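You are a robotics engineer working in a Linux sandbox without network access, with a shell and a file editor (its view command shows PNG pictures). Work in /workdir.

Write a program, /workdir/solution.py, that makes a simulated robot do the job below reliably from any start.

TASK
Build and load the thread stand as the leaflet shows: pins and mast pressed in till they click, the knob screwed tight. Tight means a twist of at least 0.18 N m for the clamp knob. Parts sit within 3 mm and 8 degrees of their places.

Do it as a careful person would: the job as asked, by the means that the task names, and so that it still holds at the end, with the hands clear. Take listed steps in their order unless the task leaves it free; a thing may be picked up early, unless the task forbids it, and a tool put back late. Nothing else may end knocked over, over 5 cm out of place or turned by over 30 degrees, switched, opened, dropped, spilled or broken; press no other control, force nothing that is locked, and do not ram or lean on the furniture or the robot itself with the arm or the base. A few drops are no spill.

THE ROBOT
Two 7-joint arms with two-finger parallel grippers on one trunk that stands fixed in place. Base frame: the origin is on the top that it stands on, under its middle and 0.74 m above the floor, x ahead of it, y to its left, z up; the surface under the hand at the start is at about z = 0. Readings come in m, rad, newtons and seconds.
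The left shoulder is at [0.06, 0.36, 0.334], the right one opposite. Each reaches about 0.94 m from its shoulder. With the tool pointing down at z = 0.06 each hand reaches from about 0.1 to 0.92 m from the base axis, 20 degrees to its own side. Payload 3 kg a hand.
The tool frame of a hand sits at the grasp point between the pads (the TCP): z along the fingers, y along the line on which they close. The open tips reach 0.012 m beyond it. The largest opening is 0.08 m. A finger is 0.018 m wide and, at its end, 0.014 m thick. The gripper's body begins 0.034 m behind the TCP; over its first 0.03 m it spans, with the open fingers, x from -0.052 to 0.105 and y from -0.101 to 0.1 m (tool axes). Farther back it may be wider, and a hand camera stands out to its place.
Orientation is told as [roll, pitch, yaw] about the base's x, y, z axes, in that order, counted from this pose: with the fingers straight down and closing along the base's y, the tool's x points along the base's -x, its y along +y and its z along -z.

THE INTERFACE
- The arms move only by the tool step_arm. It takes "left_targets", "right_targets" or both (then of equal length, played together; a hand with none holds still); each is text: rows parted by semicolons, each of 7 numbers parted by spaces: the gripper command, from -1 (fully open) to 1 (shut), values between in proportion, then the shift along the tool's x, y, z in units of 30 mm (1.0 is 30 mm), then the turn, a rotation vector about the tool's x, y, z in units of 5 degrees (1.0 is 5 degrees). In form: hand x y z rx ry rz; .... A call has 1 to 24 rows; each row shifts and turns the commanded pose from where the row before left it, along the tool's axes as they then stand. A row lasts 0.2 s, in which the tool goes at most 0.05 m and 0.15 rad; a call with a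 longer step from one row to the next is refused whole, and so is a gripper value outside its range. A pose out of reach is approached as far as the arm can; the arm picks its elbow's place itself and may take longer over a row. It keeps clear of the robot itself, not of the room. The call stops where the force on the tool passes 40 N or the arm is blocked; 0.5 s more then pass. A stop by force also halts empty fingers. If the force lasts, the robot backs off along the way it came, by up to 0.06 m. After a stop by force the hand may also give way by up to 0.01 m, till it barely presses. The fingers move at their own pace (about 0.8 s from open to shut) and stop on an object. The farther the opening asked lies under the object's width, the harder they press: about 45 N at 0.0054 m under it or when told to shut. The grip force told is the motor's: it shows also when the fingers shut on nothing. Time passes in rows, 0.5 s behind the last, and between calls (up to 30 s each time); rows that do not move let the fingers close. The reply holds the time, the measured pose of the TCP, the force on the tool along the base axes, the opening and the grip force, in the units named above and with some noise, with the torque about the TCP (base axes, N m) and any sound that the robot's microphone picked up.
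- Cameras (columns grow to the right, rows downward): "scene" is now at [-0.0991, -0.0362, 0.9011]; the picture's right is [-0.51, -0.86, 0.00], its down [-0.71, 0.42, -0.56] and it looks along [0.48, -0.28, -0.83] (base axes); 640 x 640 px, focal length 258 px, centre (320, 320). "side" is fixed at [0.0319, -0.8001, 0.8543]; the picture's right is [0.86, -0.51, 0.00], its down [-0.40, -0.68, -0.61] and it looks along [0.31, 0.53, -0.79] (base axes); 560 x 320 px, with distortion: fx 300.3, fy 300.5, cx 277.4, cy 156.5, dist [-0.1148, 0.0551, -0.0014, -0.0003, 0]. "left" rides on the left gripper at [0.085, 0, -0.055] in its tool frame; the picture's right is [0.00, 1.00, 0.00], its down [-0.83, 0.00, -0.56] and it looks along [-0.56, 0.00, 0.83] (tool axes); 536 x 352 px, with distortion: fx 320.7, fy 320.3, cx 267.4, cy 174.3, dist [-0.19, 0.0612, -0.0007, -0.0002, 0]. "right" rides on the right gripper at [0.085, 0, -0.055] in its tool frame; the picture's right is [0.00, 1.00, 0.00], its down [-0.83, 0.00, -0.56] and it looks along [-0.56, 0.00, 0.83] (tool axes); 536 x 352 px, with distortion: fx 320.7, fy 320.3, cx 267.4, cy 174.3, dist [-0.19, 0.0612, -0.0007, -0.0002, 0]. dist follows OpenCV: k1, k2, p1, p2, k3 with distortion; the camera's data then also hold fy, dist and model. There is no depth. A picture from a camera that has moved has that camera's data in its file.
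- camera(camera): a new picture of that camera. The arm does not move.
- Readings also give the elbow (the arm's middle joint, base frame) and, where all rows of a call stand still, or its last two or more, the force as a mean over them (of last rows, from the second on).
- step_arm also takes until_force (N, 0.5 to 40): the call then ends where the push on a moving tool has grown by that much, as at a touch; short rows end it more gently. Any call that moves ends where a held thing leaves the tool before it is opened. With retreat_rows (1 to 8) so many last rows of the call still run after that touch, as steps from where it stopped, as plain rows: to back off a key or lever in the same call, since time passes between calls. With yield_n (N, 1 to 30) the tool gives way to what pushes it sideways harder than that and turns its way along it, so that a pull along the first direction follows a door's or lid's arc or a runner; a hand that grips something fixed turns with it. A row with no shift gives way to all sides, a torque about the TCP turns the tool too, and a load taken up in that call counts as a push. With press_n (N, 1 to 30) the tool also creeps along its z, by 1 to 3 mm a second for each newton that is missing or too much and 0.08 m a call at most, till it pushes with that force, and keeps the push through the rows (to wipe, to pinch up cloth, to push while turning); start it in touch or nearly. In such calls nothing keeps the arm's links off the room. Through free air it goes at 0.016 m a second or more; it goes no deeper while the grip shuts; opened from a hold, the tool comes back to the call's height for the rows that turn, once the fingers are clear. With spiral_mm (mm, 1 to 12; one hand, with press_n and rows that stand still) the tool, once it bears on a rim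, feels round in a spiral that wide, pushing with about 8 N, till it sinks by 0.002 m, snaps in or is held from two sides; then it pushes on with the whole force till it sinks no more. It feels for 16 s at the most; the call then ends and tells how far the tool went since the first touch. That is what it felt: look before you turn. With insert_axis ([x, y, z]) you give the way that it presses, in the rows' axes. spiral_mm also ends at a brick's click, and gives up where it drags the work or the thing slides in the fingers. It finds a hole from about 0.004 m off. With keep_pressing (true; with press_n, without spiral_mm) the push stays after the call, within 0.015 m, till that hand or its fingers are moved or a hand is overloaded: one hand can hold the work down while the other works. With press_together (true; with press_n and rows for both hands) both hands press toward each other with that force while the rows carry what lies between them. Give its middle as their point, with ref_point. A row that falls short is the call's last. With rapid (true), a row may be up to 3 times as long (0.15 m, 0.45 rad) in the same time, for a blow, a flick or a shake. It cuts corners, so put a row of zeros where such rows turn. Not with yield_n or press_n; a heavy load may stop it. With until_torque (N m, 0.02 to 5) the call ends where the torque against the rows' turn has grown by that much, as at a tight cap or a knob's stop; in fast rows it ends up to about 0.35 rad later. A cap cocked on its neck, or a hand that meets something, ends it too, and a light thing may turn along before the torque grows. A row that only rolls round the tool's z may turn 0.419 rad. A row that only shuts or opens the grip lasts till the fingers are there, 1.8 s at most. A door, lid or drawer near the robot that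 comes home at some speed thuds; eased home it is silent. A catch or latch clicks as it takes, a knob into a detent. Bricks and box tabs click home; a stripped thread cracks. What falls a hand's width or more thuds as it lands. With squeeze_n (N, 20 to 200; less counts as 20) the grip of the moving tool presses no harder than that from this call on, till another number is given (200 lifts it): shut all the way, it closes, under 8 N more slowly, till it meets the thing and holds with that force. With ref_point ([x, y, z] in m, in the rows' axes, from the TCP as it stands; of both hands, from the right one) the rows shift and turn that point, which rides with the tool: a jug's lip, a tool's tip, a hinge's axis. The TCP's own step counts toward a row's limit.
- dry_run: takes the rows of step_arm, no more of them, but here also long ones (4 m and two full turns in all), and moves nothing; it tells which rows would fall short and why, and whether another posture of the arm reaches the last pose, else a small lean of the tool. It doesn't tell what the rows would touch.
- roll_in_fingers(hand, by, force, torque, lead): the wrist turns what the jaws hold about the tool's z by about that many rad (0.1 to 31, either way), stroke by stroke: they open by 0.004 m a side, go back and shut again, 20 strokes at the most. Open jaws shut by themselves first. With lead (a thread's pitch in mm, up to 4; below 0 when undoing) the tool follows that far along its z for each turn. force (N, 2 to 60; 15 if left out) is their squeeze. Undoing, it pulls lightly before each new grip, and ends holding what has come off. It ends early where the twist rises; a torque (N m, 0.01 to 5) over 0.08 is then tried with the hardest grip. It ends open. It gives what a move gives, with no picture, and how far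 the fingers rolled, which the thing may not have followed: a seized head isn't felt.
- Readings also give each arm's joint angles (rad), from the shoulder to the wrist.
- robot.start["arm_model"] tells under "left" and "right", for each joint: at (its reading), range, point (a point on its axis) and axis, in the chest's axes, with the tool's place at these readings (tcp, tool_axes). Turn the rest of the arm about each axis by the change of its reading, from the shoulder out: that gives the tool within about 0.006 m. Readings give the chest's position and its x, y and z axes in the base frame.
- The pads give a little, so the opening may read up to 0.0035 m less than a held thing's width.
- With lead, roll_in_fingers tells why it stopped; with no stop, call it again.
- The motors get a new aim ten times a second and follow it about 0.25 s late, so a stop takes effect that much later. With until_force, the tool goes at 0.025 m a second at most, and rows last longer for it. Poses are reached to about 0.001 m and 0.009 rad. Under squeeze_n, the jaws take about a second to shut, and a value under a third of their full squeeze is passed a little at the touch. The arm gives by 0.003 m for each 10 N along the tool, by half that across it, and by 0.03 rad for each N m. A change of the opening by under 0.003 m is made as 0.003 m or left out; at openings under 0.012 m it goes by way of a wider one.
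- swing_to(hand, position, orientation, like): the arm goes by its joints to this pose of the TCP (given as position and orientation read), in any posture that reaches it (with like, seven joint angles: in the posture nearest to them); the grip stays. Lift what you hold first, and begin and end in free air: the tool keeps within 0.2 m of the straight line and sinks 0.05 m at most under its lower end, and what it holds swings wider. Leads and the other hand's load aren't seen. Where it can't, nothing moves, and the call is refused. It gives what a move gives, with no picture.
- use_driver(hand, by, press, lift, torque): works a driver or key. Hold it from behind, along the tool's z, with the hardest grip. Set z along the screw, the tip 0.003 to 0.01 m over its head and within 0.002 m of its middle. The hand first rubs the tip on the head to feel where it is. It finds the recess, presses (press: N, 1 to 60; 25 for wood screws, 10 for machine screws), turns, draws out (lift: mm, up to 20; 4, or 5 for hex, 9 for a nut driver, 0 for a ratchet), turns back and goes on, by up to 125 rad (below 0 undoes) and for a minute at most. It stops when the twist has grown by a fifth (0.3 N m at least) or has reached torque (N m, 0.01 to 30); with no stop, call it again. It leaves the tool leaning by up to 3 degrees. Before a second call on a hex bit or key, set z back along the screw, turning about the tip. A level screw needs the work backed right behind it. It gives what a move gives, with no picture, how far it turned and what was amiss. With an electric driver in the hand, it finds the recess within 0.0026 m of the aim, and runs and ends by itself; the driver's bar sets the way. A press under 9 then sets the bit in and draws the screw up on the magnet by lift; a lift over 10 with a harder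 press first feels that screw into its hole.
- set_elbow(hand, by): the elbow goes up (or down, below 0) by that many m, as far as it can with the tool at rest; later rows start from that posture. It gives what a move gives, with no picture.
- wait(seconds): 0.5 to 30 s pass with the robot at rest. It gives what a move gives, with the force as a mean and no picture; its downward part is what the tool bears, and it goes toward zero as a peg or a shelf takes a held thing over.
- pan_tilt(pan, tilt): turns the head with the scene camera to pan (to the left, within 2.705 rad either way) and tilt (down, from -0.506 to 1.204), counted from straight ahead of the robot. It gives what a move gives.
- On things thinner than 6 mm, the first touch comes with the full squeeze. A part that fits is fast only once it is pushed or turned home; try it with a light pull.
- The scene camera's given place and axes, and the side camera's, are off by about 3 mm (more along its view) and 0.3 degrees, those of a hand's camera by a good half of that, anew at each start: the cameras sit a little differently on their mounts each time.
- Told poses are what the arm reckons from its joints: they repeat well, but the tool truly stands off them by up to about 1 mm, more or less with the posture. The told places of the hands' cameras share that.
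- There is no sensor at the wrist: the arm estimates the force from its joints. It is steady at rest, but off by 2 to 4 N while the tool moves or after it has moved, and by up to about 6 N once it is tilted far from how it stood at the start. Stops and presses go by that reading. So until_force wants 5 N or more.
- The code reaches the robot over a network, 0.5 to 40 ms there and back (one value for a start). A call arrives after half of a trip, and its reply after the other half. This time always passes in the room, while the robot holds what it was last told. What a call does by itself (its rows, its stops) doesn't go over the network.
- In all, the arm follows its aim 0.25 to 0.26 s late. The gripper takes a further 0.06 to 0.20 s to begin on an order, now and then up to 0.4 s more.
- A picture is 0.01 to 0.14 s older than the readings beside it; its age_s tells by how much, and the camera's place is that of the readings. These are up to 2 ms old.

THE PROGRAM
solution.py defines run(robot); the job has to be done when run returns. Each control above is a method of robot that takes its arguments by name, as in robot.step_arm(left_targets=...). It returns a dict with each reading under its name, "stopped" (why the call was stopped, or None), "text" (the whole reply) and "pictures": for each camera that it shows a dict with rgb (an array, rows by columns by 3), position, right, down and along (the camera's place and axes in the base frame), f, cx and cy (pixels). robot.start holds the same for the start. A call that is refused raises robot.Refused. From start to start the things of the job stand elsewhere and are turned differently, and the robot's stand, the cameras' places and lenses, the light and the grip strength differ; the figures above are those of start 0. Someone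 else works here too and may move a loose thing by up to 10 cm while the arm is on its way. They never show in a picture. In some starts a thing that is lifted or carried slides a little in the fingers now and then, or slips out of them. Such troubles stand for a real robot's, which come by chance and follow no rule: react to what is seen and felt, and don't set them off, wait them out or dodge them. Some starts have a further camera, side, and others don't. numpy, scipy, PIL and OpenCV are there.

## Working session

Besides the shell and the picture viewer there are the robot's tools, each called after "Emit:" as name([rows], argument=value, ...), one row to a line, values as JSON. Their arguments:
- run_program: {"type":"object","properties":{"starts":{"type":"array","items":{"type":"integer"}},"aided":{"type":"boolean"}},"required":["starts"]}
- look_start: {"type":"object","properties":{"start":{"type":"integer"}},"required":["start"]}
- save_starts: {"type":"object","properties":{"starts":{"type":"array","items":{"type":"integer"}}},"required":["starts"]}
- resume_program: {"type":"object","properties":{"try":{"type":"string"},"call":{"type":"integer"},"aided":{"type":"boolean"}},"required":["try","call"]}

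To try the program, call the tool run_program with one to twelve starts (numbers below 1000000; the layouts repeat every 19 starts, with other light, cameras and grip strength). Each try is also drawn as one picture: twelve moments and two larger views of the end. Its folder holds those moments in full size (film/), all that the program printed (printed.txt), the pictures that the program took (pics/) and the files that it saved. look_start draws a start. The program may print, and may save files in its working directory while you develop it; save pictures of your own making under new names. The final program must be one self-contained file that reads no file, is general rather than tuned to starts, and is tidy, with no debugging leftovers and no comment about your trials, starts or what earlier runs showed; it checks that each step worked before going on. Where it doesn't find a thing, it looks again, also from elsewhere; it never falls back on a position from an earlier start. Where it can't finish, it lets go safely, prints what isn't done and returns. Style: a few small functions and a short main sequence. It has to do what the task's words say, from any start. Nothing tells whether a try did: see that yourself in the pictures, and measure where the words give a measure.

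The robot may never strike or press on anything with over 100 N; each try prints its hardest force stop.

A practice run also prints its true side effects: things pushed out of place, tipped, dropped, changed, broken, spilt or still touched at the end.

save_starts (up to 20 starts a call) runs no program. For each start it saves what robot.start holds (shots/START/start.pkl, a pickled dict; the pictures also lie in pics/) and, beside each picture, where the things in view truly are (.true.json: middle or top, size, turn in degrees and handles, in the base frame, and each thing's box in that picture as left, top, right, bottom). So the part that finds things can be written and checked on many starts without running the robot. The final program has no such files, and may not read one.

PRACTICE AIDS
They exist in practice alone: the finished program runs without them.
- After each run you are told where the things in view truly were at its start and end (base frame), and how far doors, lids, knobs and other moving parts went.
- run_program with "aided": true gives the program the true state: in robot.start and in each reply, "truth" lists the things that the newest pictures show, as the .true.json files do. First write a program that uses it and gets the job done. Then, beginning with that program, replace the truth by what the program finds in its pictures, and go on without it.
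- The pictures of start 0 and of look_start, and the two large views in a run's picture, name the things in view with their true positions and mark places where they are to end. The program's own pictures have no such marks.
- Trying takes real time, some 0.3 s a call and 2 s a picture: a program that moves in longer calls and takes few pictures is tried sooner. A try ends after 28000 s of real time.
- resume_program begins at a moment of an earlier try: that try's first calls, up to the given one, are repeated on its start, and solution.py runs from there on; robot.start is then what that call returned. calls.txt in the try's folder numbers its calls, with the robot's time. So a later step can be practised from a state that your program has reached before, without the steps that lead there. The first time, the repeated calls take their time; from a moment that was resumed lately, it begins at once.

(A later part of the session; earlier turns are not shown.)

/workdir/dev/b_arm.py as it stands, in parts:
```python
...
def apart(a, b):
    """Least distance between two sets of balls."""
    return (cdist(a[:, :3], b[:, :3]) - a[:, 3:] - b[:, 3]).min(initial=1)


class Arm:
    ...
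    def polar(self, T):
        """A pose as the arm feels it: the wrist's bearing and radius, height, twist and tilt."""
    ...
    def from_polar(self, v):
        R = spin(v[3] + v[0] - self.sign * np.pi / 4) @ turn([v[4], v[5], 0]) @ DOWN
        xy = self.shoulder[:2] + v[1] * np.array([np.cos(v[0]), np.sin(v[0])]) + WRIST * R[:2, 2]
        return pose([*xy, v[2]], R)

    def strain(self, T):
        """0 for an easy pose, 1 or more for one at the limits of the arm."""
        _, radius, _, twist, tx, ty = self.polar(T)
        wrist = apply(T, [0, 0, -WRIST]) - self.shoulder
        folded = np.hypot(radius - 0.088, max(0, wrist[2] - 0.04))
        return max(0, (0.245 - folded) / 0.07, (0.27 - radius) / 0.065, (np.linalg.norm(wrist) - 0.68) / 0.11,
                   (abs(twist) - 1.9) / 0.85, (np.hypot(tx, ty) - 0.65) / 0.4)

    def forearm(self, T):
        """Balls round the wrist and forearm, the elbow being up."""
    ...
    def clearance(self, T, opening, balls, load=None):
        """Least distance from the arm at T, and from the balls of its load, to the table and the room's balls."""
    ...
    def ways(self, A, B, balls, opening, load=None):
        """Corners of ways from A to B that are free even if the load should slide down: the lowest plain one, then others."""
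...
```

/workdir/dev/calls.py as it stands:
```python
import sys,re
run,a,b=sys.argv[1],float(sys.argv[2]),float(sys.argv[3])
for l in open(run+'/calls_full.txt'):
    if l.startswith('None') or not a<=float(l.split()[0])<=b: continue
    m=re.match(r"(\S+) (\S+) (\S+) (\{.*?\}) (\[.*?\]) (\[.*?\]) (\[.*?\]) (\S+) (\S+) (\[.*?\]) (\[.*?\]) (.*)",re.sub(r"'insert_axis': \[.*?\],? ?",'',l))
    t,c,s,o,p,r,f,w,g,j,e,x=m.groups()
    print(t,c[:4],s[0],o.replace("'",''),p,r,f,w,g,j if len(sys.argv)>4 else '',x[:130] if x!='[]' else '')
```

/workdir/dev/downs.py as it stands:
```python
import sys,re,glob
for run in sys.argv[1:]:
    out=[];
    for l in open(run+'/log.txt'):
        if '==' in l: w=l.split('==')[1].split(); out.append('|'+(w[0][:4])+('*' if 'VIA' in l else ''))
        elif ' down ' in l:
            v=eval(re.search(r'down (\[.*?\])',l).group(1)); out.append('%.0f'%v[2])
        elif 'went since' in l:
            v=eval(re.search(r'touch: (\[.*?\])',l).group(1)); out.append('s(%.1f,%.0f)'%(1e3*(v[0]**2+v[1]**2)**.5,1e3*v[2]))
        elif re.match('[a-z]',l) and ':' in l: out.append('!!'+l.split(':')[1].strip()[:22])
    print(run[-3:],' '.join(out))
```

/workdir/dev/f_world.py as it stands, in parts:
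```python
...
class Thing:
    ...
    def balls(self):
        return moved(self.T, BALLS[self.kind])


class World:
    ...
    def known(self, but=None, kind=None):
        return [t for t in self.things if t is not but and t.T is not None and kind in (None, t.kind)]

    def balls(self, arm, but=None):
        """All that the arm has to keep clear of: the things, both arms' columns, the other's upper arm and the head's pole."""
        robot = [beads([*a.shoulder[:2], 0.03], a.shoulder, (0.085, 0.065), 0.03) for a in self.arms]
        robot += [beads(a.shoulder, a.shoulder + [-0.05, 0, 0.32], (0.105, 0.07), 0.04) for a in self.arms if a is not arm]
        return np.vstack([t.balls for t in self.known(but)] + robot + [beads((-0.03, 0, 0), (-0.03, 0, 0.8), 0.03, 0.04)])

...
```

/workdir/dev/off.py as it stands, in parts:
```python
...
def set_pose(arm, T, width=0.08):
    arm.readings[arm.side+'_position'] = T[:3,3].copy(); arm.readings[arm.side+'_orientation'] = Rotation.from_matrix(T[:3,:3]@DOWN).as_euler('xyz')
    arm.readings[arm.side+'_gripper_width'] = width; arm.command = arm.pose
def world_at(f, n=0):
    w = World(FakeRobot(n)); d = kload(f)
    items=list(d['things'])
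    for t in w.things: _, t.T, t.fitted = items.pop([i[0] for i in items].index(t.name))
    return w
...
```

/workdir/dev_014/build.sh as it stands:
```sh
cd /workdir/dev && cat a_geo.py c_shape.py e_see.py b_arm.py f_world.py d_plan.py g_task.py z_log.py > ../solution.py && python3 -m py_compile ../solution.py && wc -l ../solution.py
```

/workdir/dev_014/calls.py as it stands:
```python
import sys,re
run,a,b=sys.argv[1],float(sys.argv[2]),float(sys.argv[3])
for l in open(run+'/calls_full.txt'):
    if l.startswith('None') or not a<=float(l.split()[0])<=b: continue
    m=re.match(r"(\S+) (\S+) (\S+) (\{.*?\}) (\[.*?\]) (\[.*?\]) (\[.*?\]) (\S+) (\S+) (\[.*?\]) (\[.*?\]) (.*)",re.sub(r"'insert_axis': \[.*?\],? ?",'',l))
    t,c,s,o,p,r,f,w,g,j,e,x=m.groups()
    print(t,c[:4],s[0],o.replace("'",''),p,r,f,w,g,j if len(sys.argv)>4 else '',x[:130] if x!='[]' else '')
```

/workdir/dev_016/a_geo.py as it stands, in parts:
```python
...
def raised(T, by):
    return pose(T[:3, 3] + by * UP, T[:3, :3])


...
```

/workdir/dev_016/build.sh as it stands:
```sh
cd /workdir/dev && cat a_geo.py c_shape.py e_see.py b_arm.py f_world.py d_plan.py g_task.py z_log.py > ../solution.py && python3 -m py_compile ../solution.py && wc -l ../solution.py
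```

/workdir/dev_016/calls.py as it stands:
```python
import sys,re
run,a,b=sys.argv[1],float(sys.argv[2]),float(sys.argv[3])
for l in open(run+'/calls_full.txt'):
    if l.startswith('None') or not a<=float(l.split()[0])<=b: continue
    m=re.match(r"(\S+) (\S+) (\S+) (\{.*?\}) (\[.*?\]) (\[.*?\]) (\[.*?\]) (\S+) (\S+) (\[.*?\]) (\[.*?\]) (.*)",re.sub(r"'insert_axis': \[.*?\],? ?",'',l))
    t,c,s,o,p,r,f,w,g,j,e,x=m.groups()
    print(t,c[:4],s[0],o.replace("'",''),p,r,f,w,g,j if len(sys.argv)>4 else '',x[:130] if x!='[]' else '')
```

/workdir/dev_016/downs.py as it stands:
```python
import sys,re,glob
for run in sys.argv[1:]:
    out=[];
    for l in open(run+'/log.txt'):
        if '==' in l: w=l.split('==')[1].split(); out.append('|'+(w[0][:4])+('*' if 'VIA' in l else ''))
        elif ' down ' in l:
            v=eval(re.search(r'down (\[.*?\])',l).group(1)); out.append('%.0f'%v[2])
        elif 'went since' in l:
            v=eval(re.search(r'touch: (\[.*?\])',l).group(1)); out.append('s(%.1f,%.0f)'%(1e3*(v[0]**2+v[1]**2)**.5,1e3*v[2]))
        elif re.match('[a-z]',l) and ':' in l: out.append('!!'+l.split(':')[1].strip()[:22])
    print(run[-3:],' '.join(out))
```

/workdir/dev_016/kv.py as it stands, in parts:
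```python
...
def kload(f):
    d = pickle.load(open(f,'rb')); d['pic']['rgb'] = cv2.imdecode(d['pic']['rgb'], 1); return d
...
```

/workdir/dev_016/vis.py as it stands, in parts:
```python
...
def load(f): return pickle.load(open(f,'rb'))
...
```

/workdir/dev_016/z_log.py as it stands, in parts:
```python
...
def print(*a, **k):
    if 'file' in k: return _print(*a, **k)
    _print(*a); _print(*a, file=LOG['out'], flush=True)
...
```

Emit:
run_program(starts=[153,154,156,158,162,163,164,167,168,170], aided=true)

```text
start 153: the program ran to its end; ended at 856 s after 445 calls; force stops 0; side effects: none; picture: runs/017_start153/film.png
truly, at the start (base frame, m): thread stand base middle [0.317, -0.057, 0.019], turned 144.0 degrees; cone holder middle [0.245, 0.192, 0.019], turned -93.0 degrees; red thread cone middle [0.34, 0.274, 0.052], turned -93.0 degrees; cone holder middle [0.335, 0.186, 0.019], turned -93.0 degrees; cream thread cone middle [0.43, 0.269, 0.052], turned -93.0 degrees; cone holder middle [0.43, 0.195, 0.019], turned 180.0 degrees; blue thread cone middle [0.268, 0.301, 0.052], turned 91.0 degrees; thread guide middle [0.233, -0.344, 0.019], turned 172.0 degrees; spool pin middle [0.242, -0.259, 0.05], turned -92.0 degrees; spool pin middle [0.302, -0.261, 0.05], turned -92.0 degrees; spool pin middle [0.362, -0.264, 0.05], turned -92.0 degrees; guide mast middle [0.432, -0.266, 0.115], turned -92.0 degrees; clamp knob middle [0.438, -0.357, 0.013], turned -92.0 degrees; thread stand leaflet middle [0.595, -0.035, 0.133], turned -90.0 degrees; pin tray middle [0.335, -0.308, 0.013], turned -92.0 degrees; cone tray middle [0.337, 0.23, 0.006], turned -93.0 degrees
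truly, at the end (base frame, m): thread stand base middle [0.317, -0.057, 0.019], turned 144.0 degrees; cone holder middle [0.327, -0.042, 0.039], turned -39.0 degrees; red thread cone middle [0.397, -0.091, 0.077], turned -129.0 degrees; cone holder middle [0.397, -0.091, 0.039], turned -97.0 degrees; cream thread cone middle [0.328, -0.043, 0.077], turned -101.0 degrees; cone holder middle [0.259, 0.008, 0.039], turned 81.0 degrees; blue thread cone middle [0.259, 0.008, 0.077], turned 66.0 degrees; thread guide middle [0.308, -0.068, 0.218], turned 144.0 degrees; spool pin middle [0.397, -0.091, 0.058], turned -50.0 degrees; spool pin middle [0.328, -0.041, 0.058], turned -51.0 degrees; spool pin middle [0.259, 0.008, 0.058], turned 9.0 degrees; guide mast middle [0.291, -0.093, 0.123], turned -36.0 degrees; clamp knob middle [0.291, -0.093, 0.233], turned -59.0 degrees; teal towel middle [0.293, -0.563, 0.02], its own corners [[0.214, -0.58, 0.003], [0.318, -0.487, 0.004], [0.429, -0.587, 0.003], [0.23, -0.662, 0.005]], 31% lying open
cream cone: it slipped out of the fingers
knob: the fingers met something on their way to it
The thread stand is built and loaded.
fitted 12 real 1589 pics 70

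start 154: the program ran to its end; ended at 800 s after 455 calls; force stops 0; side effects: none; picture: runs/017_start154/film.png
truly, at the start (base frame, m): thread stand base middle [0.332, -0.049, 0.019], turned -37.0 degrees; cone holder middle [0.237, 0.191, 0.019], turned -93.0 degrees; red thread cone middle [0.331, 0.275, 0.052], turned -93.0 degrees; cone holder middle [0.327, 0.187, 0.019], turned -93.0 degrees; cream thread cone middle [0.421, 0.27, 0.052], turned -93.0 degrees; cone holder middle [0.417, 0.183, 0.019], turned -93.0 degrees; blue thread cone middle [0.242, 0.279, 0.052], turned -93.0 degrees; thread guide middle [0.293, -0.362, 0.019], turned 20.0 degrees; spool pin middle [0.244, -0.272, 0.05], turned -90.0 degrees; spool pin middle [0.304, -0.272, 0.05], turned -90.0 degrees; spool pin middle [0.364, -0.273, 0.05], turned -90.0 degrees; guide mast middle [0.434, -0.273, 0.115], turned -90.0 degrees; clamp knob middle [0.443, -0.363, 0.013], turned -90.0 degrees; thread stand leaflet middle [0.6, -0.082, 0.133], turned -89.0 degrees; pin tray middle [0.339, -0.318, 0.013], turned -90.0 degrees; teal towel middle [0.293, -0.563, 0.02], its own corners [[0.214, -0.58, 0.003], [0.318, -0.487, 0.004], [0.429, -0.587, 0.003], [0.23, -0.662, 0.005]], 31% lying open
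truly, at the end (base frame, m): thread stand base middle [0.332, -0.049, 0.019], turned -37.0 degrees; cone holder middle [0.389, -0.116, 0.039], turned -55.0 degrees; red thread cone middle [0.252, -0.014, 0.077], turned -117.0 degrees; cone holder middle [0.253, -0.014, 0.039], turned -69.0 degrees; cream thread cone middle [0.32, -0.066, 0.077], turned -102.0 degrees; cone holder middle [0.321, -0.065, 0.039], turned -113.0 degrees; blue thread cone middle [0.388, -0.115, 0.077], turned -118.0 degrees; thread guide middle [0.34, -0.038, 0.218], turned -37.0 degrees; spool pin middle [0.252, -0.014, 0.058], turned -79.0 degrees; spool pin middle [0.32, -0.065, 0.058], turned -51.0 degrees; spool pin middle [0.388, -0.116, 0.058], turned 23.0 degrees; guide mast middle [0.358, -0.014, 0.123], turned -37.0 degrees; clamp knob middle [0.358, -0.014, 0.233], turned 20.0 degrees; thread stand leaflet middle [0.6, -0.082, 0.133], turned -89.0 degrees; cone tray middle [0.329, 0.231, 0.006], turned -93.0 degrees; pin tray middle [0.339, -0.317, 0.013], turned -91.0 degrees
cream cone: it slipped out of the fingers
The thread stand is built and loaded.
fitted 12 real 1610 pics 60

start 156: the program ran to its end; ended at 847 s after 445 calls; force stops 0; side effects: none; picture: runs/017_start156/film.png
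truly, at the start (base frame, m): thread stand base middle [0.327, -0.268, 0.019], turned -12.0 degrees; cone holder middle [0.235, -0.014, 0.019], turned -90.0 degrees; red thread cone middle [0.325, 0.074, 0.052], turned -90.0 degrees; cone holder middle [0.325, -0.014, 0.019], turned -90.0 degrees; cream thread cone middle [0.415, 0.074, 0.052], turned -90.0 degrees; cone holder middle [0.415, -0.014, 0.019], turned -90.0 degrees; blue thread cone middle [0.235, 0.074, 0.052], turned -90.0 degrees; thread guide middle [0.198, -0.56, 0.018], turned -16.0 degrees; spool pin middle [0.242, -0.463, 0.05], turned -87.0 degrees; spool pin middle [0.302, -0.46, 0.05], turned -87.0 degrees; spool pin middle [0.362, -0.456, 0.05], turned -87.0 degrees; guide mast middle [0.431, -0.453, 0.115], turned -87.0 degrees; clamp knob middle [0.446, -0.542, 0.013], turned -87.0 degrees; pin tray middle [0.339, -0.503, 0.013], turned -87.0 degrees; thread stand leaflet middle [0.595, -0.235, 0.133], turned -90.0 degrees; teal towel middle [0.293, -0.763, 0.02], its own corners [[0.214, -0.78, 0.003], [0.319, -0.687, 0.004], [0.429, -0.787, 0.003], [0.23, -0.862, 0.005]], 31% lying open
truly, at the end (base frame, m): thread stand base middle [0.327, -0.268, 0.019], turned -12.0 degrees; cone holder middle [0.324, -0.288, 0.039], turned 172.0 degrees; red thread cone middle [0.241, -0.27, 0.077], turned -73.0 degrees; cone holder middle [0.407, -0.305, 0.039], turned -133.0 degrees; cream thread cone middle [0.324, -0.288, 0.077], turned -147.0 degrees; cone holder middle [0.24, -0.27, 0.039], turned -90.0 degrees; blue thread cone middle [0.407, -0.306, 0.077], turned -178.0 degrees; thread guide middle [0.33, -0.254, 0.218], turned -12.0 degrees; spool pin middle [0.323, -0.287,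 0.058], turned 19.0 degrees; spool pin middle [0.24, -0.269, 0.058], turned 33.0 degrees; spool pin middle [0.406, -0.305, 0.058], turned 95.0 degrees; guide mast middle [0.336, -0.225, 0.123], turned 168.0 degrees; clamp knob middle [0.336, -0.225, 0.233], turned -55.0 degrees; teal towel middle [0.293, -0.763, 0.02], its own corners [[0.214, -0.78, 0.003], [0.319, -0.687, 0.004], [0.429, -0.787, 0.003], [0.23, -0.862, 0.005]], 31% lying open
guide: it slipped out of the fingers
The thread stand is built and loaded.
fitted 12 real 1695 pics 63

start 158: the program ran to its end; ended at 795 s after 420 calls; force stops 0; side effects: none; picture: runs/017_start158/film.png
truly, at the start (base frame, m): thread stand base middle [0.256, 0.02, 0.019], turned 5.0 degrees; cone holder middle [0.231, 0.196, 0.019], turned 83.0 degrees; red thread cone middle [0.325, 0.274, 0.052], turned -90.0 degrees; cone holder middle [0.308, 0.194, 0.019], turned -13.0 degrees; cream thread cone middle [0.415, 0.274, 0.052], turned -90.0 degrees; cone holder middle [0.415, 0.186, 0.019], turned -90.0 degrees; blue thread cone middle [0.235, 0.274, 0.052], turned -90.0 degrees; thread guide middle [0.289, -0.331, 0.019], turned 178.0 degrees; spool pin middle [0.232, -0.256, 0.05], turned -92.0 degrees; spool pin middle [0.292, -0.258, 0.05], turned -92.0 degrees; spool pin middle [0.352, -0.261, 0.05], turned -92.0 degrees; guide mast middle [0.421, -0.263, 0.115], turned -92.0 degrees; clamp knob middle [0.428, -0.353, 0.013], turned -92.0 degrees; thread stand leaflet middle [0.583, -0.056, 0.133], turned -91.0 degrees; pin tray middle [0.325, -0.305, 0.013], turned -92.0 degrees; cone tray middle [0.325, 0.23, 0.006], turned -90.0 degrees
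truly, at the end (base frame, m): thread stand base middle [0.255, 0.021, 0.019], turned 5.0 degrees; cone holder middle [0.341, 0.008, 0.039], turned -47.0 degrees; red thread cone middle [0.172, -0.007, 0.077], turned -100.0 degrees; cone holder middle [0.257, 0.001, 0.039], turned 36.0 degrees; cream thread cone middle [0.258, 0.002, 0.077], turned -166.0 degrees; cone holder middle [0.172, -0.006, 0.039], turned -162.0 degrees; blue thread cone middle [0.342, 0.008, 0.077], turned -74.0 degrees; thread guide middle [0.255, 0.034, 0.218], turned 6.0 degrees; spool pin middle [0.172, -0.006, 0.058], turned -70.0 degrees; spool pin middle [0.257, 0.001, 0.058], turned -55.0 degrees; spool pin middle [0.342, 0.009, 0.058], turned 50.0 degrees; guide mast middle [0.252, 0.064, 0.123], turned 6.0 degrees; clamp knob middle [0.252, 0.064, 0.233], turned 3.0 degrees; teal towel middle [0.293, -0.563, 0.02], its own corners [[0.214, -0.58, 0.003], [0.318, -0.487, 0.004], [0.429, -0.587, 0.003], [0.23, -0.662, 0.005]], 31% lying open
holder: it is not where it was put
The thread stand is built and loaded.
fitted 12 real 1560 pics 59

start 162: the program ran to its end; ended at 703 s after 359 calls; force stops 0; side effects: none; picture: runs/017_start162/film.png
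truly, at the start (base frame, m): thread stand base middle [0.242, -0.043, 0.019], turned -98.0 degrees; cone holder middle [0.235, 0.186, 0.019], turned -90.0 degrees; red thread cone middle [0.325, 0.274, 0.052], turned -90.0 degrees; cone holder middle [0.325, 0.186, 0.019], turned -90.0 degrees; cream thread cone middle [0.415, 0.274, 0.052], turned -90.0 degrees; cone holder middle [0.395, -0.001, 0.015], turned -46.0 degrees; blue thread cone middle [0.235, 0.274, 0.052], turned -90.0 degrees; thread guide middle [0.29, -0.328, 0.019], turned -180.0 degrees; spool pin middle [0.23, -0.255, 0.05], turned -90.0 degrees; spool pin middle [0.29, -0.255, 0.05], turned -90.0 degrees; spool pin middle [0.35, -0.255, 0.05], turned -90.0 degrees; guide mast middle [0.42, -0.255, 0.115], turned -90.0 degrees; clamp knob middle [0.43, -0.345, 0.013], turned -90.0 degrees; thread stand leaflet middle [0.589, -0.112, 0.133], turned -90.0 degrees; pin tray middle [0.325, -0.3, 0.013], turned -90.0 degrees; cone tray middle [0.325, 0.23, 0.006], turned -90.0 degrees
truly, at the end (base frame, m): thread stand base middle [0.242, -0.043, 0.019], turned -98.0 degrees; cone holder middle [0.211, -0.125, 0.039], turned 156.0 degrees; red thread cone middle [0.235, 0.044, 0.077], turned -113.0 degrees; cone holder middle [0.223, -0.04, 0.039], turned -67.0 degrees; cream thread cone middle [0.223, -0.04, 0.077], turned -143.0 degrees; cone holder middle [0.234, 0.044, 0.039], turned -24.0 degrees; blue thread cone middle [0.21, -0.124, 0.077], turned -68.0 degrees; thread guide middle [0.255, -0.048, 0.218], turned -92.0 degrees; spool pin middle [0.234, 0.044, 0.058], turned -69.0 degrees; spool pin middle [0.223, -0.04, 0.058], turned -68.0 degrees; spool pin middle [0.211, -0.124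, 0.058], turned 52.0 degrees; guide mast middle [0.285, -0.049, 0.123], turned -98.0 degrees; clamp knob middle [0.285, -0.049, 0.233], turned 8.0 degrees; teal towel middle [0.293, -0.563, 0.02], its own corners [[0.214, -0.58, 0.003], [0.319, -0.487, 0.004], [0.429, -0.587, 0.003], [0.23, -0.662, 0.005]], 31% lying open
The thread stand is built and loaded.
fitted 12 real 1464 pics 50

start 163: the program ran to its end; ended at 733 s after 374 calls; force stops 0; side effects: none; picture: runs/017_start163/film.png
truly, at the start (base frame, m): thread stand base middle [0.25, 0.02, 0.019], turned -96.0 degrees; cone holder middle [0.236, 0.239, 0.019], turned -89.0 degrees; red thread cone middle [0.325, 0.328, 0.052], turned -89.0 degrees; cone holder middle [0.326, 0.24, 0.019], turned -89.0 degrees; cream thread cone middle [0.415, 0.329, 0.052], turned -89.0 degrees; cone holder middle [0.435, 0.079, 0.015], turned 47.0 degrees; blue thread cone middle [0.242, 0.319, 0.052], turned 89.0 degrees; thread guide middle [0.289, -0.294, 0.019], turned 174.0 degrees; spool pin middle [0.237, -0.215, 0.05], turned -96.0 degrees; spool pin middle [0.296, -0.221, 0.05], turned -96.0 degrees; spool pin middle [0.356, -0.227, 0.05], turned -96.0 degrees; guide mast middle [0.426, -0.234, 0.115], turned -96.0 degrees; clamp knob middle [0.427, -0.324, 0.013], turned -96.0 degrees; thread stand leaflet middle [0.604, 0.003, 0.133], turned -90.0 degrees; cone tray middle [0.325, 0.284, 0.006], turned -89.0 degrees; pin tray middle [0.327, -0.269, 0.013], turned -96.0 degrees
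truly, at the end (base frame, m): thread stand base middle [0.251, 0.02, 0.019], turned -96.0 degrees; cone holder middle [0.222, -0.063, 0.039], turned 145.0 degrees; red thread cone middle [0.239, 0.108, 0.077], turned 156.0 degrees; cone holder middle [0.231, 0.022, 0.039], turned -65.0 degrees; cream thread cone middle [0.23, 0.023, 0.077], turned -156.0 degrees; cone holder middle [0.24, 0.107, 0.039], turned 27.0 degrees; blue thread cone middle [0.223, -0.064, 0.077], turned 110.0 degrees; thread guide middle [0.264, 0.018, 0.218], turned -95.0 degrees; spool pin middle [0.24, 0.107, 0.058], turned -51.0 degrees; spool pin middle [0.231, 0.022, 0.058], turned -66.0 degrees; spool pin middle [0.222, -0.062, 0.058], turned -81.0 degrees; guide mast middle [0.294, 0.016, 0.123], turned -95.0 degrees; clamp knob middle [0.294, 0.016, 0.233], turned 12.0 degrees
The thread stand is built and loaded.
fitted 12 real 1534 pics 51

start 164: the program ran to its end; ended at 724 s after 371 calls; force stops 0; side effects: none; picture: runs/017_start164/film.png
truly, at the start (base frame, m): thread stand base middle [0.306, -0.031, 0.019], turned 42.0 degrees; cone holder middle [0.235, 0.186, 0.019], turned -90.0 degrees; red thread cone middle [0.325, 0.274, 0.052], turned -90.0 degrees; cone holder middle [0.325, 0.186, 0.019], turned -90.0 degrees; cream thread cone middle [0.415, 0.274, 0.052], turned -90.0 degrees; cone holder middle [0.407, 0.174, 0.019], turned 87.0 degrees; blue thread cone middle [0.235, 0.274, 0.052], turned -90.0 degrees; thread guide middle [0.291, -0.331, 0.019], turned 177.0 degrees; spool pin middle [0.236, -0.255, 0.05], turned -93.0 degrees; spool pin middle [0.296, -0.258, 0.05], turned -93.0 degrees; spool pin middle [0.355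, -0.262, 0.05], turned -93.0 degrees; guide mast middle [0.425, -0.266, 0.115], turned -93.0 degrees; clamp knob middle [0.43, -0.356, 0.013], turned -93.0 degrees; thread stand leaflet middle [0.598, -0.033, 0.133], turned -90.0 degrees; cone tray middle [0.325, 0.23, 0.006], turned -90.0 degrees; pin tray middle [0.328, -0.305, 0.013], turned -93.0 degrees
truly, at the end (base frame, m): thread stand base middle [0.306, -0.031, 0.019], turned 42.0 degrees; cone holder middle [0.383, 0.011, 0.039], turned 146.0 degrees; red thread cone middle [0.254, -0.101, 0.077], turned -123.0 degrees; cone holder middle [0.32, -0.046, 0.039], turned -78.0 degrees; cream thread cone middle [0.319, -0.046, 0.077], turned -138.0 degrees; cone holder middle [0.255, -0.102, 0.039], turned 99.0 degrees; blue thread cone middle [0.382, 0.012, 0.077], turned -124.0 degrees; thread guide middle [0.297, -0.02, 0.218], turned 42.0 degrees; spool pin middle [0.256, -0.102, 0.058], turned -64.0 degrees; spool pin middle [0.319, -0.045, 0.058], turned -63.0 degrees; spool pin middle [0.383, 0.011, 0.058], turned 42.0 degrees; guide mast middle [0.277, 0.002, 0.123], turned -138.0 degrees; clamp knob middle [0.277, 0.002, 0.233], turned -34.0 degrees; teal towel middle [0.293, -0.563, 0.02], its own corners [[0.214, -0.58, 0.003], [0.319, -0.487, 0.004], [0.429, -0.587, 0.003], [0.23, -0.662, 0.005]], 31% lying open
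The thread stand is built and loaded.
fitted 12 real 1454 pics 50

start 167: the program ran to its end; ended at 855 s after 440 calls; force stops 0; side effects: none; picture: runs/017_start167/film.png
truly, at the start (base frame, m): thread stand base middle [0.33, 0.042, 0.019], turned 156.0 degrees; cone holder middle [0.235, 0.236, 0.019], turned -90.0 degrees; red thread cone middle [0.325, 0.324, 0.052], turned -90.0 degrees; cone holder middle [0.325, 0.236, 0.019], turned -90.0 degrees; cream thread cone middle [0.415, 0.324, 0.052], turned -90.0 degrees; cone holder middle [0.415, 0.236, 0.019], turned -90.0 degrees; blue thread cone middle [0.235, 0.324, 0.052], turned -90.0 degrees; thread guide middle [0.29, -0.278, 0.019], turned -180.0 degrees; spool pin middle [0.23, -0.205, 0.05], turned -90.0 degrees; spool pin middle [0.29, -0.205, 0.05], turned -90.0 degrees; spool pin middle [0.35, -0.205, 0.05], turned -90.0 degrees; guide mast middle [0.42, -0.205, 0.115], turned -90.0 degrees; clamp knob middle [0.43, -0.295, 0.013], turned -90.0 degrees; thread stand leaflet middle [0.595, 0.015, 0.133], turned -90.0 degrees; pin tray middle [0.325, -0.25, 0.013], turned -90.0 degrees; cone tray middle [0.325, 0.28, 0.006], turned -90.0 degrees
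truly, at the end (base frame, m): thread stand base middle [0.33, 0.042, 0.019], turned 156.0 degrees; cone holder middle [0.261, 0.095, 0.039], turned 158.0 degrees; red thread cone middle [0.416, 0.024, 0.077], turned -127.0 degrees; cone holder middle [0.338, 0.06, 0.039], turned -84.0 degrees; cream thread cone middle [0.338, 0.061, 0.077], turned -114.0 degrees; cone holder middle [0.416, 0.025, 0.039], turned -144.0 degrees; blue thread cone middle [0.261, 0.095, 0.077], turned 3.0 degrees; thread guide middle [0.326, 0.029, 0.218], turned 154.0 degrees; spool pin middle [0.416, 0.024, 0.058], turned -40.0 degrees; spool pin middle [0.338, 0.059, 0.058], turned -54.0 degrees; spool pin middle [0.261, 0.095, 0.058], turned -82.0 degrees; guide mast middle [0.312, 0.002, 0.123], turned -24.0 degrees; clamp knob middle [0.312, 0.002, 0.233], turned -1.0 degrees
blue cone: it slipped out of the fingers
guide: it is not where it was put
The thread stand is built and loaded.
fitted 12 real 1530 pics 69

start 168: the program ran to its end; ended at 697 s after 359 calls; force stops 0; side effects: none; picture: runs/017_start168/film.png
truly, at the start (base frame, m): thread stand base middle [0.262, -0.031, 0.019], turned 101.0 degrees; cone holder middle [0.235, 0.188, 0.019], turned -90.0 degrees; red thread cone middle [0.326, 0.275, 0.052], turned -90.0 degrees; cone holder middle [0.34, 0.202, 0.019], turned -180.0 degrees; cream thread cone middle [0.416, 0.275, 0.052], turned -90.0 degrees; cone holder middle [0.423, -0.003, 0.015], turned -14.0 degrees; blue thread cone middle [0.236, 0.276, 0.052], turned -90.0 degrees; thread guide middle [0.296, -0.39, 0.016], turned 25.0 degrees; spool pin middle [0.243, -0.268, 0.05], turned -90.0 degrees; spool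 pin middle [0.303, -0.268, 0.05], turned -90.0 degrees; spool pin middle [0.363, -0.268, 0.05], turned -90.0 degrees; guide mast middle [0.433, -0.268, 0.115], turned -90.0 degrees; clamp knob middle [0.443, -0.358, 0.013], turned -90.0 degrees; thread stand leaflet middle [0.595, -0.035, 0.133], turned -90.0 degrees; cone tray middle [0.325, 0.231, 0.006], turned -90.0 degrees; pin tray middle [0.338, -0.313, 0.013], turned -90.0 degrees
truly, at the end (base frame, m): thread stand base middle [0.262, -0.031, 0.019], turned 101.0 degrees; cone holder middle [0.266, 0.057, 0.039], turned -5.0 degrees; red thread cone middle [0.297, -0.111, 0.077], turned -140.0 degrees; cone holder middle [0.281, -0.028, 0.039], turned -154.0 degrees; cream thread cone middle [0.281, -0.028, 0.077], turned -141.0 degrees; cone holder middle [0.297, -0.111, 0.039], turned 10.0 degrees; blue thread cone middle [0.266, 0.056, 0.077], turned -95.0 degrees; thread guide middle [0.249, -0.031, 0.218], turned 106.0 degrees; spool pin middle [0.297, -0.111, 0.058], turned -64.0 degrees; spool pin middle [0.282, -0.027, 0.058], turned -64.0 degrees; spool pin middle [0.266, 0.056, 0.058], turned 25.0 degrees; guide mast middle [0.22, -0.039, 0.123], turned -80.0 degrees; clamp knob middle [0.22, -0.039, 0.233], turned 9.0 degrees; teal towel middle [0.293, -0.563, 0.02], its own corners [[0.214, -0.58, 0.003], [0.318, -0.487, 0.004], [0.429, -0.587, 0.003], [0.23, -0.662, 0.005]], 31% lying open
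The thread stand is built and loaded.
fitted 12 real 1427 pics 50

start 170: the program ran to its end; ended at 542 s after 353 calls; force stops 0; side effects: none; picture: runs/017_start170/film.png
truly, at the start (base frame, m): thread stand base middle [0.214, -0.006, 0.019], turned 175.0 degrees; cone holder middle [0.235, 0.186, 0.019], turned -90.0 degrees; red thread cone middle [0.325, 0.274, 0.052], turned -90.0 degrees; cone holder middle [0.325, 0.186, 0.019], turned -90.0 degrees; cream thread cone middle [0.415, 0.274, 0.052], turned -90.0 degrees; cone holder middle [0.426, 0.059, 0.015], turned -69.0 degrees; blue thread cone middle [0.24, 0.282, 0.052], turned 92.0 degrees; thread guide middle [0.29, -0.328, 0.019], turned 180.0 degrees; spool pin middle [0.23, -0.255, 0.05], turned -90.0 degrees; spool pin middle [0.29, -0.255, 0.05], turned -90.0 degrees; spool pin middle [0.35, -0.255, 0.05], turned -90.0 degrees; guide mast middle [0.42, -0.255, 0.115], turned -90.0 degrees; clamp knob middle [0.43, -0.345, 0.013], turned -90.0 degrees; thread stand leaflet middle [0.596, -0.019, 0.133], turned -91.0 degrees; cone tray middle [0.325, 0.23, 0.006], turned -90.0 degrees; yellow t-shirt middle [0.509, 0.49, 0.002], its own corners (two of the hem, then the upper outer ends) [[0.326, 0.625, 0.002], [0.327, 0.356, 0.005], [0.596, 0.281, 0.003], [0.596, 0.699, 0.003]], the middle of its top edge [0.67, 0.49, 0.002], 100% lying open
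truly, at the end (base frame, m): thread stand base middle [0.214, -0.006, 0.019], turned 175.0 degrees; cone holder middle [0.13, 0.02, 0.039], turned -6.0 degrees; red thread cone middle [0.3, 0.007, 0.077], turned -125.0 degrees; cone holder middle [0.216, 0.013, 0.039], turned -62.0 degrees; cream thread cone middle [0.216, 0.015, 0.077], turned -170.0 degrees; cone holder middle [0.3, 0.007, 0.039], turned -157.0 degrees; blue thread cone middle [0.129, 0.02, 0.077], turned -78.0 degrees; thread guide middle [0.29, -0.328, 0.019], turned 180.0 degrees; spool pin middle [0.3, 0.006, 0.058], turned -50.0 degrees; spool pin middle [0.216, 0.013, 0.058], turned -64.0 degrees; spool pin middle [0.131, 0.02, 0.058], turned 85.0 degrees; guide mast middle [0.42, -0.255, 0.115], turned -90.0 degrees; clamp knob middle [0.43, -0.345, 0.013], turned -90.0 degrees; cone tray middle [0.325, 0.23, 0.006], turned -90.0 degrees; pin tray middle [0.325, -0.3, 0.013], turned -90.0 degrees
holder: it slipped out of the fingers
mast: the right arm finds no free way
mast: the right arm finds no free way
mast: the right arm finds no free way
mast: the right arm finds no free way
mast: the right arm finds no free way
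mast: the right arm finds no free way
mast: the right arm finds no free way
mast: the right arm finds no free way
mast: the right arm finds no free way
mast: the right arm finds no free way
mast: the right arm finds no free way
mast: the right arm finds no free way
Not done: mast, guide, knob
fitted 9 real 913 pics 51
```

```bash
cd /workdir; python dev/downs.py runs/017_start1{53,54,56,58,62,63,64,67,68,70} | cut -c1-420; for s in 162 168; do awk '/== guide/,0' runs/017_start$s/log.txt | cut -c1-150 | grep -v " dry "; done; awk '/== blue/,0' runs/017_start170/log.txt | cut -c1-250 | head -12; python dev/calls.py runs/017_start170 480 545 j | tail -8 | cut -c1-200
```

```text
153 |pin 10 4 4 |pin 5 5 |pin 6 6 |hold -4 -4 |hold -5 -5 |hold -4 -4 |red -0 -0 |crea !!it slipped out of the  |crea -0 -0 |blue -2 -2 |mast 1 |guid 14 12 s(0.4,-12) -2 -2 |knob !!the fingers met someth |knob 0 0
154 |pin 36 32 s(1.9,-5) |pin 10 5 5 |pin 4 4 |hold -4 -4 |hold -4 -4 |hold -4 -4 |red -2 -2 |crea !!it slipped out of the  |crea 1 1 |blue -2 -2 |mast 1 |guid 10 2 2 |knob 4 3 s(1.0,-3) 0 0
156 |pin 3 3 |pin 12 12 s(3.4,-9) |pin 11 6 6 |hold -3 -3 |hold 48 48 48 -5 -5 |hold -5 -5 |red 0 0 |crea 0 0 |blue 0 0 |mast 1 25 2 |guid !!it slipped out of the  |guid 11 11 s(0.7,-11) -0 -0 |knob 3 2 s(1.2,-3) 0 0
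158 |pin 6 6 |pin 4 4 |pin 6 6 |hold -5 -5 |hold -3 -3 !!it is not where it was |hold -4 -4 |red 1 1 |crea -1 -1 |blue -1 -1 |mast 1 |guid 1 1 |knob 4 1 1
162 |pin 7 7 |pin 5 5 |pin 6 6 |hold -5 -5 |hold -5 -5 |hold -3 -3 |red -0 -0 |crea -0 -0 |blue 0 0 |mast 0 |guid 10 10 s(0.5,-11) -1 -1 |knob 0 0
163 |pin 4 4 |pin 6 6 |pin 5 5 |hold -4 -4 |hold -4 -4 |hold -5 -5 |red -2 -2 |crea -0 -0 |blue -3 -3 |mast 26 1 |guid 10 5 5 |knob 4 4 s(3.1,-4) -0 -0
164 |pin 6 6 |pin 5 5 |pin 10 6 6 |hold -4 -4 |hold -4 -4 |hold -4 -4 |red -0 -0 |crea 0 0 |blue -0 -0 |mast 1 |guid 10 10 s(1.5,-11) -1 -1 |knob 3 2 2
167 |pin 3 3 |pin 5 5 |pin 5 5 |hold -4 -4 |hold -4 -4 |hold -4 -4 |red -1 -1 |crea 0 0 |blue !!it slipped out of the  |blue -0 -0 |mast 0 |guid -3 -3 !!it is not where it was |knob -1 -1
168 |pin 3 3 |pin 4 4 |pin 10 6 6 |hold -3 -3 |hold -4 -4 |hold -3 -3 |red 0 0 |crea 0 0 |blue -0 -0 |mast 1 |guid 11 2 2 |knob 3 0 0
170 |pin 4 4 |pin 6 6 |pin 3 3 |hold !!it slipped out of the  |hold -3 -3 |hold -4 -4 |hold -4 -4 |red -0 -0 |crea -0 -0 |blue -0 -0 !!the right arm finds no !!the right arm finds no !!the right arm finds no !!the right arm finds no !!the right arm finds no !!the right arm finds no !!the right arm finds no !!the right arm finds no !!the right arm finds no !!the right arm finds no !!the right arm finds no !!the right 
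[ 464] == guide right cost 2.0009 fails 0 direct [0.01, 0.31, 0.03, -0.79, -0.0, 0.3] [1.03, 0.46, 0.23, -0.38, 0.0, 0.3]
[ 470]   see k045 guide 0.81  [0.2907, -0.3585, 0.0123] yaw 180.0 tilt 0.2 err [0.8, -0.4, -0.8]
[ 482] in hand [-0.1552, 0.7453, 0.2979]
[ 482]   see k046 mast 0.36  [0.2843, -0.0494, 0.012] yaw 81.9 tilt 0.0 err [-0.7, -0.4, -0.0]
[ 488] down [0.4585, 0.8158, 9.8002] steps [[-2.1,2.1,-2.2],[0.2,-0.1,0.1],[0.4,-0.1,-0.1],[-0.8,-0.4,-0.1]]
[ 490] down [0.6585, 0.8158, 9.8002]
[ 493] step_arm ['the right tool went since the first touch: [0.0005, 0.0, -0.0108]', 'stopped in row 5 (right hand): it sank and bears again, or is h
[ 494] down [1.1368, 1.1744, -1.1184]
[ 494] down [1.1368, 1.1744, -1.1184]
[ 496]   see k047 guide 0.76  [0.285, -0.049, 0.2102] yaw -98.6 tilt 1.4 err [-0.6, 0.4, -1.2]
[ 496] == knob right cost 1.2555 fails 0 direct [0.04, 0.37, 0.02, -0.82, 0.0, 0.0] [0.94, 0.38, 0.25, -0.04, 0.0, 0.0]
[ 502]   see k048 knob 0.38  [0.4297, -0.3456, 0.004] yaw 0.0 tilt 0.0 err [-0.3, -0.6, 0.0]
[ 516]   see k049 guide 0.61  [0.2852, -0.0487, 0.2118] yaw -98.6 tilt 0.6 err [-0.4, 0.7, 0.1]
[ 521] down [0.0915, -0.2069, 0.4024] steps [[-0.3,0.2,-0.5],[-0.6,0.0,0.0],[0.2,0.1,0.6],[0.4,0.3,-0.5]]
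[ 521] down [0.0915, -0.2069, 0.4024]
[ 573] roll 0.2432 False
[ 615] roll 0.2406 False
[ 666] roll 0.2383 False
[ 693] roll 0.2377 True
[ 695]   see k050 knob 0.39  [0.2849, -0.0499, 0.224] yaw 96.9 tilt 0.0 err [-0.1, -0.9, -0.0]
The thread stand is built and loaded.
fitted 12 real 1464 pics 50
[ 463] == guide right cost 0.4024 fails 0 direct [0.14, 0.36, 0.03, -0.48, 0.05, 0.62] [1.28, 0.47, 0.23, -0.31, -0.0, 0.55]
[ 467]   see k045 guide 0.81  [0.2832, -0.3625, 0.0099] yaw 25.1 tilt 4.0 err [0.3, 0.4, -0.8]
[ 480] in hand [0.2605, 0.1542, -0.3131]
[ 480]   see k046 mast 0.37  [0.2194, -0.0393, 0.012] yaw 100.4 tilt 0.0 err [-0.6, -0.3, 0.0]
[ 486] down [0.8335, -0.0733, 10.6077] steps [[0.7,-0.5,1.2],[0.6,0.1,-0.2],[-0.8,0.2,0.0],[0.7,-0.1,-0.0]]
[ 488] down [0.8385, 0.0277, 1.8074]
[ 488] down [0.8385, 0.0277, 1.8074]
[ 490]   see k047 guide 0.75  [0.2199, -0.0393, 0.2107] yaw 100.0 tilt 1.2 err [-0.7, -0.2, -0.8]
[ 490] == knob right cost 1.3668 fails 0 direct [0.0, 0.38, 0.02, -0.79, 0.0, 0.0] [1.11, 0.36, 0.25, 0.12, 0.0, 0.0]
[ 496]   see k048 knob 0.45  [0.4429, -0.3584, 0.004] yaw 0.0 tilt 0.0 err [-0.1, -0.4, 0.0]
[ 511]   see k049 guide 0.63  [0.219, -0.0384, 0.211] yaw 99.5 tilt 2.3 err [-1.3, 0.4, -1.6]
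[ 515] down [0.7886, 0.1912, 2.7026] steps [[-0.0,1.3,-1.1],[-0.1,-0.3,0.5],[-0.4,0.1,-0.3],[0.4,-0.0,0.2]]
[ 517] down [0.8741, -0.7156, 0.2024]
[ 517] down [0.8741, -0.7156, 0.2024]
[ 559] roll 0.2439 False
[ 610] roll 0.2416 False
[ 662] roll 0.2397 False
[ 686] roll 0.2391 True
[ 689]   see k050 knob 0.46  [0.219, -0.0395, 0.224] yaw 115.4 tilt 0.0 err [-1.0, -0.5, 0.0]
The thread stand is built and loaded.
fitted 12 real 1427 pics 50
[ 498] == blue cone right cost 0.3037 fails 2 direct [1.25, 0.69, 0.08, -1.77, 0.0, 0.2] [1.48, 0.36, 0.1, 1.32, 0.0, 0.2]
[ 498] dry right right hand would fall short: row 21, 22, 23, 24 (row 21: the arm would meet the other arm; short by 0.025 m and 0.0 rad; no clear posture reaches the 
[ 498] dry right right hand would fall short: row 20, 21, 22 (row 20: the arm would meet the other arm; short by 0.045 m and 0.0 rad; no clear posture reaches the last
[ 498] dry right right hand would fall short: row 17, 18, 19, 20 (row 17: the arm would meet the other arm; short by 0.032 m and 0.035 rad; no clear posture reaches th
[ 514]   see k049 blue cone 0.75  [0.2399, 0.2824, 0.004] yaw 0.0 tilt 0.0 err [-0.1, 0.4, 0.0]
[ 532] slid 0.001
[ 532]   see k050 base 0.67  [0.2136, -0.0062, 0.0] yaw 175.4 tilt 0.0 err [-0.4, -0.2, -0.0]
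[ 540] down [-1.0469, 0.1199, -0.1007] steps [[2.8,-1.0,1.8],[0.3,-0.2,-0.5],[0.3,-0.6,0.3],[-0.1,0.6,-0.6]]
[ 540] down [-1.0469, 0.1199, -0.1007]
[ 542]   see k051 blue cone 0.73  [0.1294, 0.0207, 0.0285] yaw -169.6 tilt 0.0 err [0.4, -0.3, -0.5]
mast: the right arm finds no free way
[ 542] RETRY
531.6 step r {} [0.1343, 0.0203, 0.2142] [0.0, 0.194, -2.692] [0.0, 1.1, -1.3] 0.0441 18.0 [-0.675, 0.658, 2.042, 2.726, -1.004, 0.922, -1.449] 
533.0 step r {until_force: 6} [0.1332, 0.0196, 0.2022] [0.003, 0.197, -2.688] [-1.4, 0.0, 1.7] 0.0441 17.6 [-0.656, 0.627, 2.007, 2.735, -1.026, 0.883, -1.433] 
534.1 step r {until_force: 6} [0.1306, 0.0202, 0.1919] [0.002, 0.199, -2.688] [0.8, 0.1, 0.4] 0.0441 17.6 [-0.628, 0.593, 1.974, 2.738, -1.04, 0.843, -1.415] 
535.0 step r {until_force: 6} [0.1307, 0.02, 0.1857] [0.003, 0.197, -2.688] [1.3, 1.6, 0.2] 0.0441 17.7 [-0.614, 0.576, 1.95, 2.74, -1.049, 0.822, -1.408] 
535.9 step r {until_force: 6} [0.1303, 0.0212, 0.1798] [0.003, 0.197, -2.688] [-0.9, -0.9, 0.7] 0.0441 17.4 [-0.595, 0.553, 1.925, 2.74, -1.056, 0.798, -1.4] 
540.0 step r {until_force: 6} [0.1294, 0.0207, 0.1033] [0.003, 0.197, -2.688] [-2.0, -2.4, 5.5] 0.0441 17.3 [-0.079, 0.295, 1.34, 2.724, -1.162, 0.469, -1.276] ["stopped in row 17 (right hand): the fo
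540.9 step r {} [0.1294, 0.0207, 0.1032] [0.003, 0.197, -2.688] [-2.0, -0.9, 2.1] 0.0722 0.0 [-0.079, 0.295, 1.34, 2.724, -1.162, 0.469, -1.276] 
542.2 step r {} [0.1299, 0.0206, 0.1635] [0.003, 0.197, -2.688] [0.0, -0.2, 0.6] 0.0722 0.0 [-0.571, 0.468, 1.881, 2.749, -1.049, 0.703, -1.398] 
```

```bash
cd /workdir; cat > dev/t16.py <<'E'
exec(open('/workdir/dev/off.py').read())
R='/workdir/runs/017_start170/'
w=world_at(R+'k051.pkl'); d=kload(R+'k051.pkl'); arm=w.arms[1]; set_pose(arm,d['tool'],d['width']); arm.opening=.072
A=arm.command; balls=w.balls(arm)
print(arm.polar(A).round(2), arm.strain(A))
for z in np.arange(0,.3,.03):
    T=raised(A,z); print(round(T[2,3],2), 'strain %.2f'%arm.strain(T), 'clear %.3f %.3f'%(arm.clearance(T,.072,balls),arm.clearance(T,.03,balls)), 'forearm %.3f'%apart(arm.forearm(T),balls[(balls[:, 2] > 0.07) & (np.linalg.norm(balls[:, :2] - arm.shoulder[:2], axis=1) > 0.01)]),
       {t.name:round(arm.clearance(T,.072,t.balls),3) for t in w.known() if arm.clearance(T,.072,t.balls)<.03})
rest = arm.from_polar([arm.sign * 1.3, 0.48, 0.36, arm.sign * np.pi / 4, 0, 0])
print(len(list(islice(arm.ways(A,rest,balls,.072),10))))
E
python dev/t16.py; python - <<'E'
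import pickle,glob
for r in sorted(glob.glob('/workdir/runs/01[67]_start*')):
    out=[]
    for f in sorted(glob.glob(r+'/k*.pkl'))[-2:]:
        d=pickle.load(open(f,'rb')); t={x['name']:x for x in d['truth']}
        if 'thread guide' in t and 'thread stand base' in t: out.append((round((t['thread guide']['yaw']-t['thread stand base']['yaw']+180)%360-180,1), t['thread guide']['centre'][2]))
    print(r[-12:],out, [l.split()[-2] for l in open(r+'/log.txt') if ' roll ' in l and 'True' in l])
E
```

```text
[1.48 0.36 0.16 1.33 0.   0.2 ] 0
0.16 strain 0.00 clear 0.016 0.016 forearm 0.020 {}
0.19 strain 0.00 clear 0.015 0.015 forearm 0.020 {}
0.22 strain 0.00 clear 0.017 0.017 forearm 0.022 {}
0.25 strain 0.00 clear 0.018 0.018 forearm 0.021 {}
0.28 strain 0.00 clear 0.016 0.016 forearm 0.020 {}
0.31 strain 0.00 clear 0.015 0.015 forearm 0.020 {}
0.34 strain 0.00 clear 0.017 0.017 forearm 0.022 {}
0.37 strain 0.00 clear 0.018 0.018 forearm 0.021 {}
0.4 strain 0.00 clear 0.016 0.016 forearm 0.020 {}
0.43 strain 0.00 clear 0.015 0.015 forearm 0.020 {}
6
016_start133 [(0.0, 0.218), (0.0, 0.218)] []
016_start136 [(-1.0, 0.218), (0.0, 0.218)] []
016_start137 [(-8.0, 0.016), (-8.0, 0.016)] []
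016_start138 [(0.0, 0.218), (-1.0, 0.218)] []
016_start140 [(0.0, 0.218), (0.0, 0.218)] []
016_start141 [(-1.0, 0.218), (-1.0, 0.218)] []
016_start142 [(1.0, 0.218), (-1.0, 0.218)] []
016_start146 [(0.0, 0.218), (1.0, 0.218)] []
016_start147 [(1.0, 0.218), (1.0, 0.218)] []
016_start150 [(-1.0, 0.218), (-1.0, 0.218)] []
017_start153 [(0.0, 0.218), (0.0, 0.218)] ['0.2396']
017_start154 [(0.0, 0.218), (0.0, 0.218)] ['0.2415']
017_start156 [(2.0, 0.218), (0.0, 0.218)] ['0.2389']
017_start158 [(0.0, 0.218), (1.0, 0.218)] ['0.2397']
017_start162 [(0.0, 0.218), (6.0, 0.218)] ['0.2377']
017_start163 [(1.0, 0.218), (1.0, 0.218)] ['0.2401']
017_start164 [(0.0, 0.218), (0.0, 0.218)] ['0.2374']
017_start167 [(0.0, 0.218), (-2.0, 0.218)] ['0.2417', '0.2415', '0.2412']
017_start168 [(-1.0, 0.218), (5.0, 0.218)] ['0.2391']
017_start170 [(5.0, 0.019), (5.0, 0.019)] []
```

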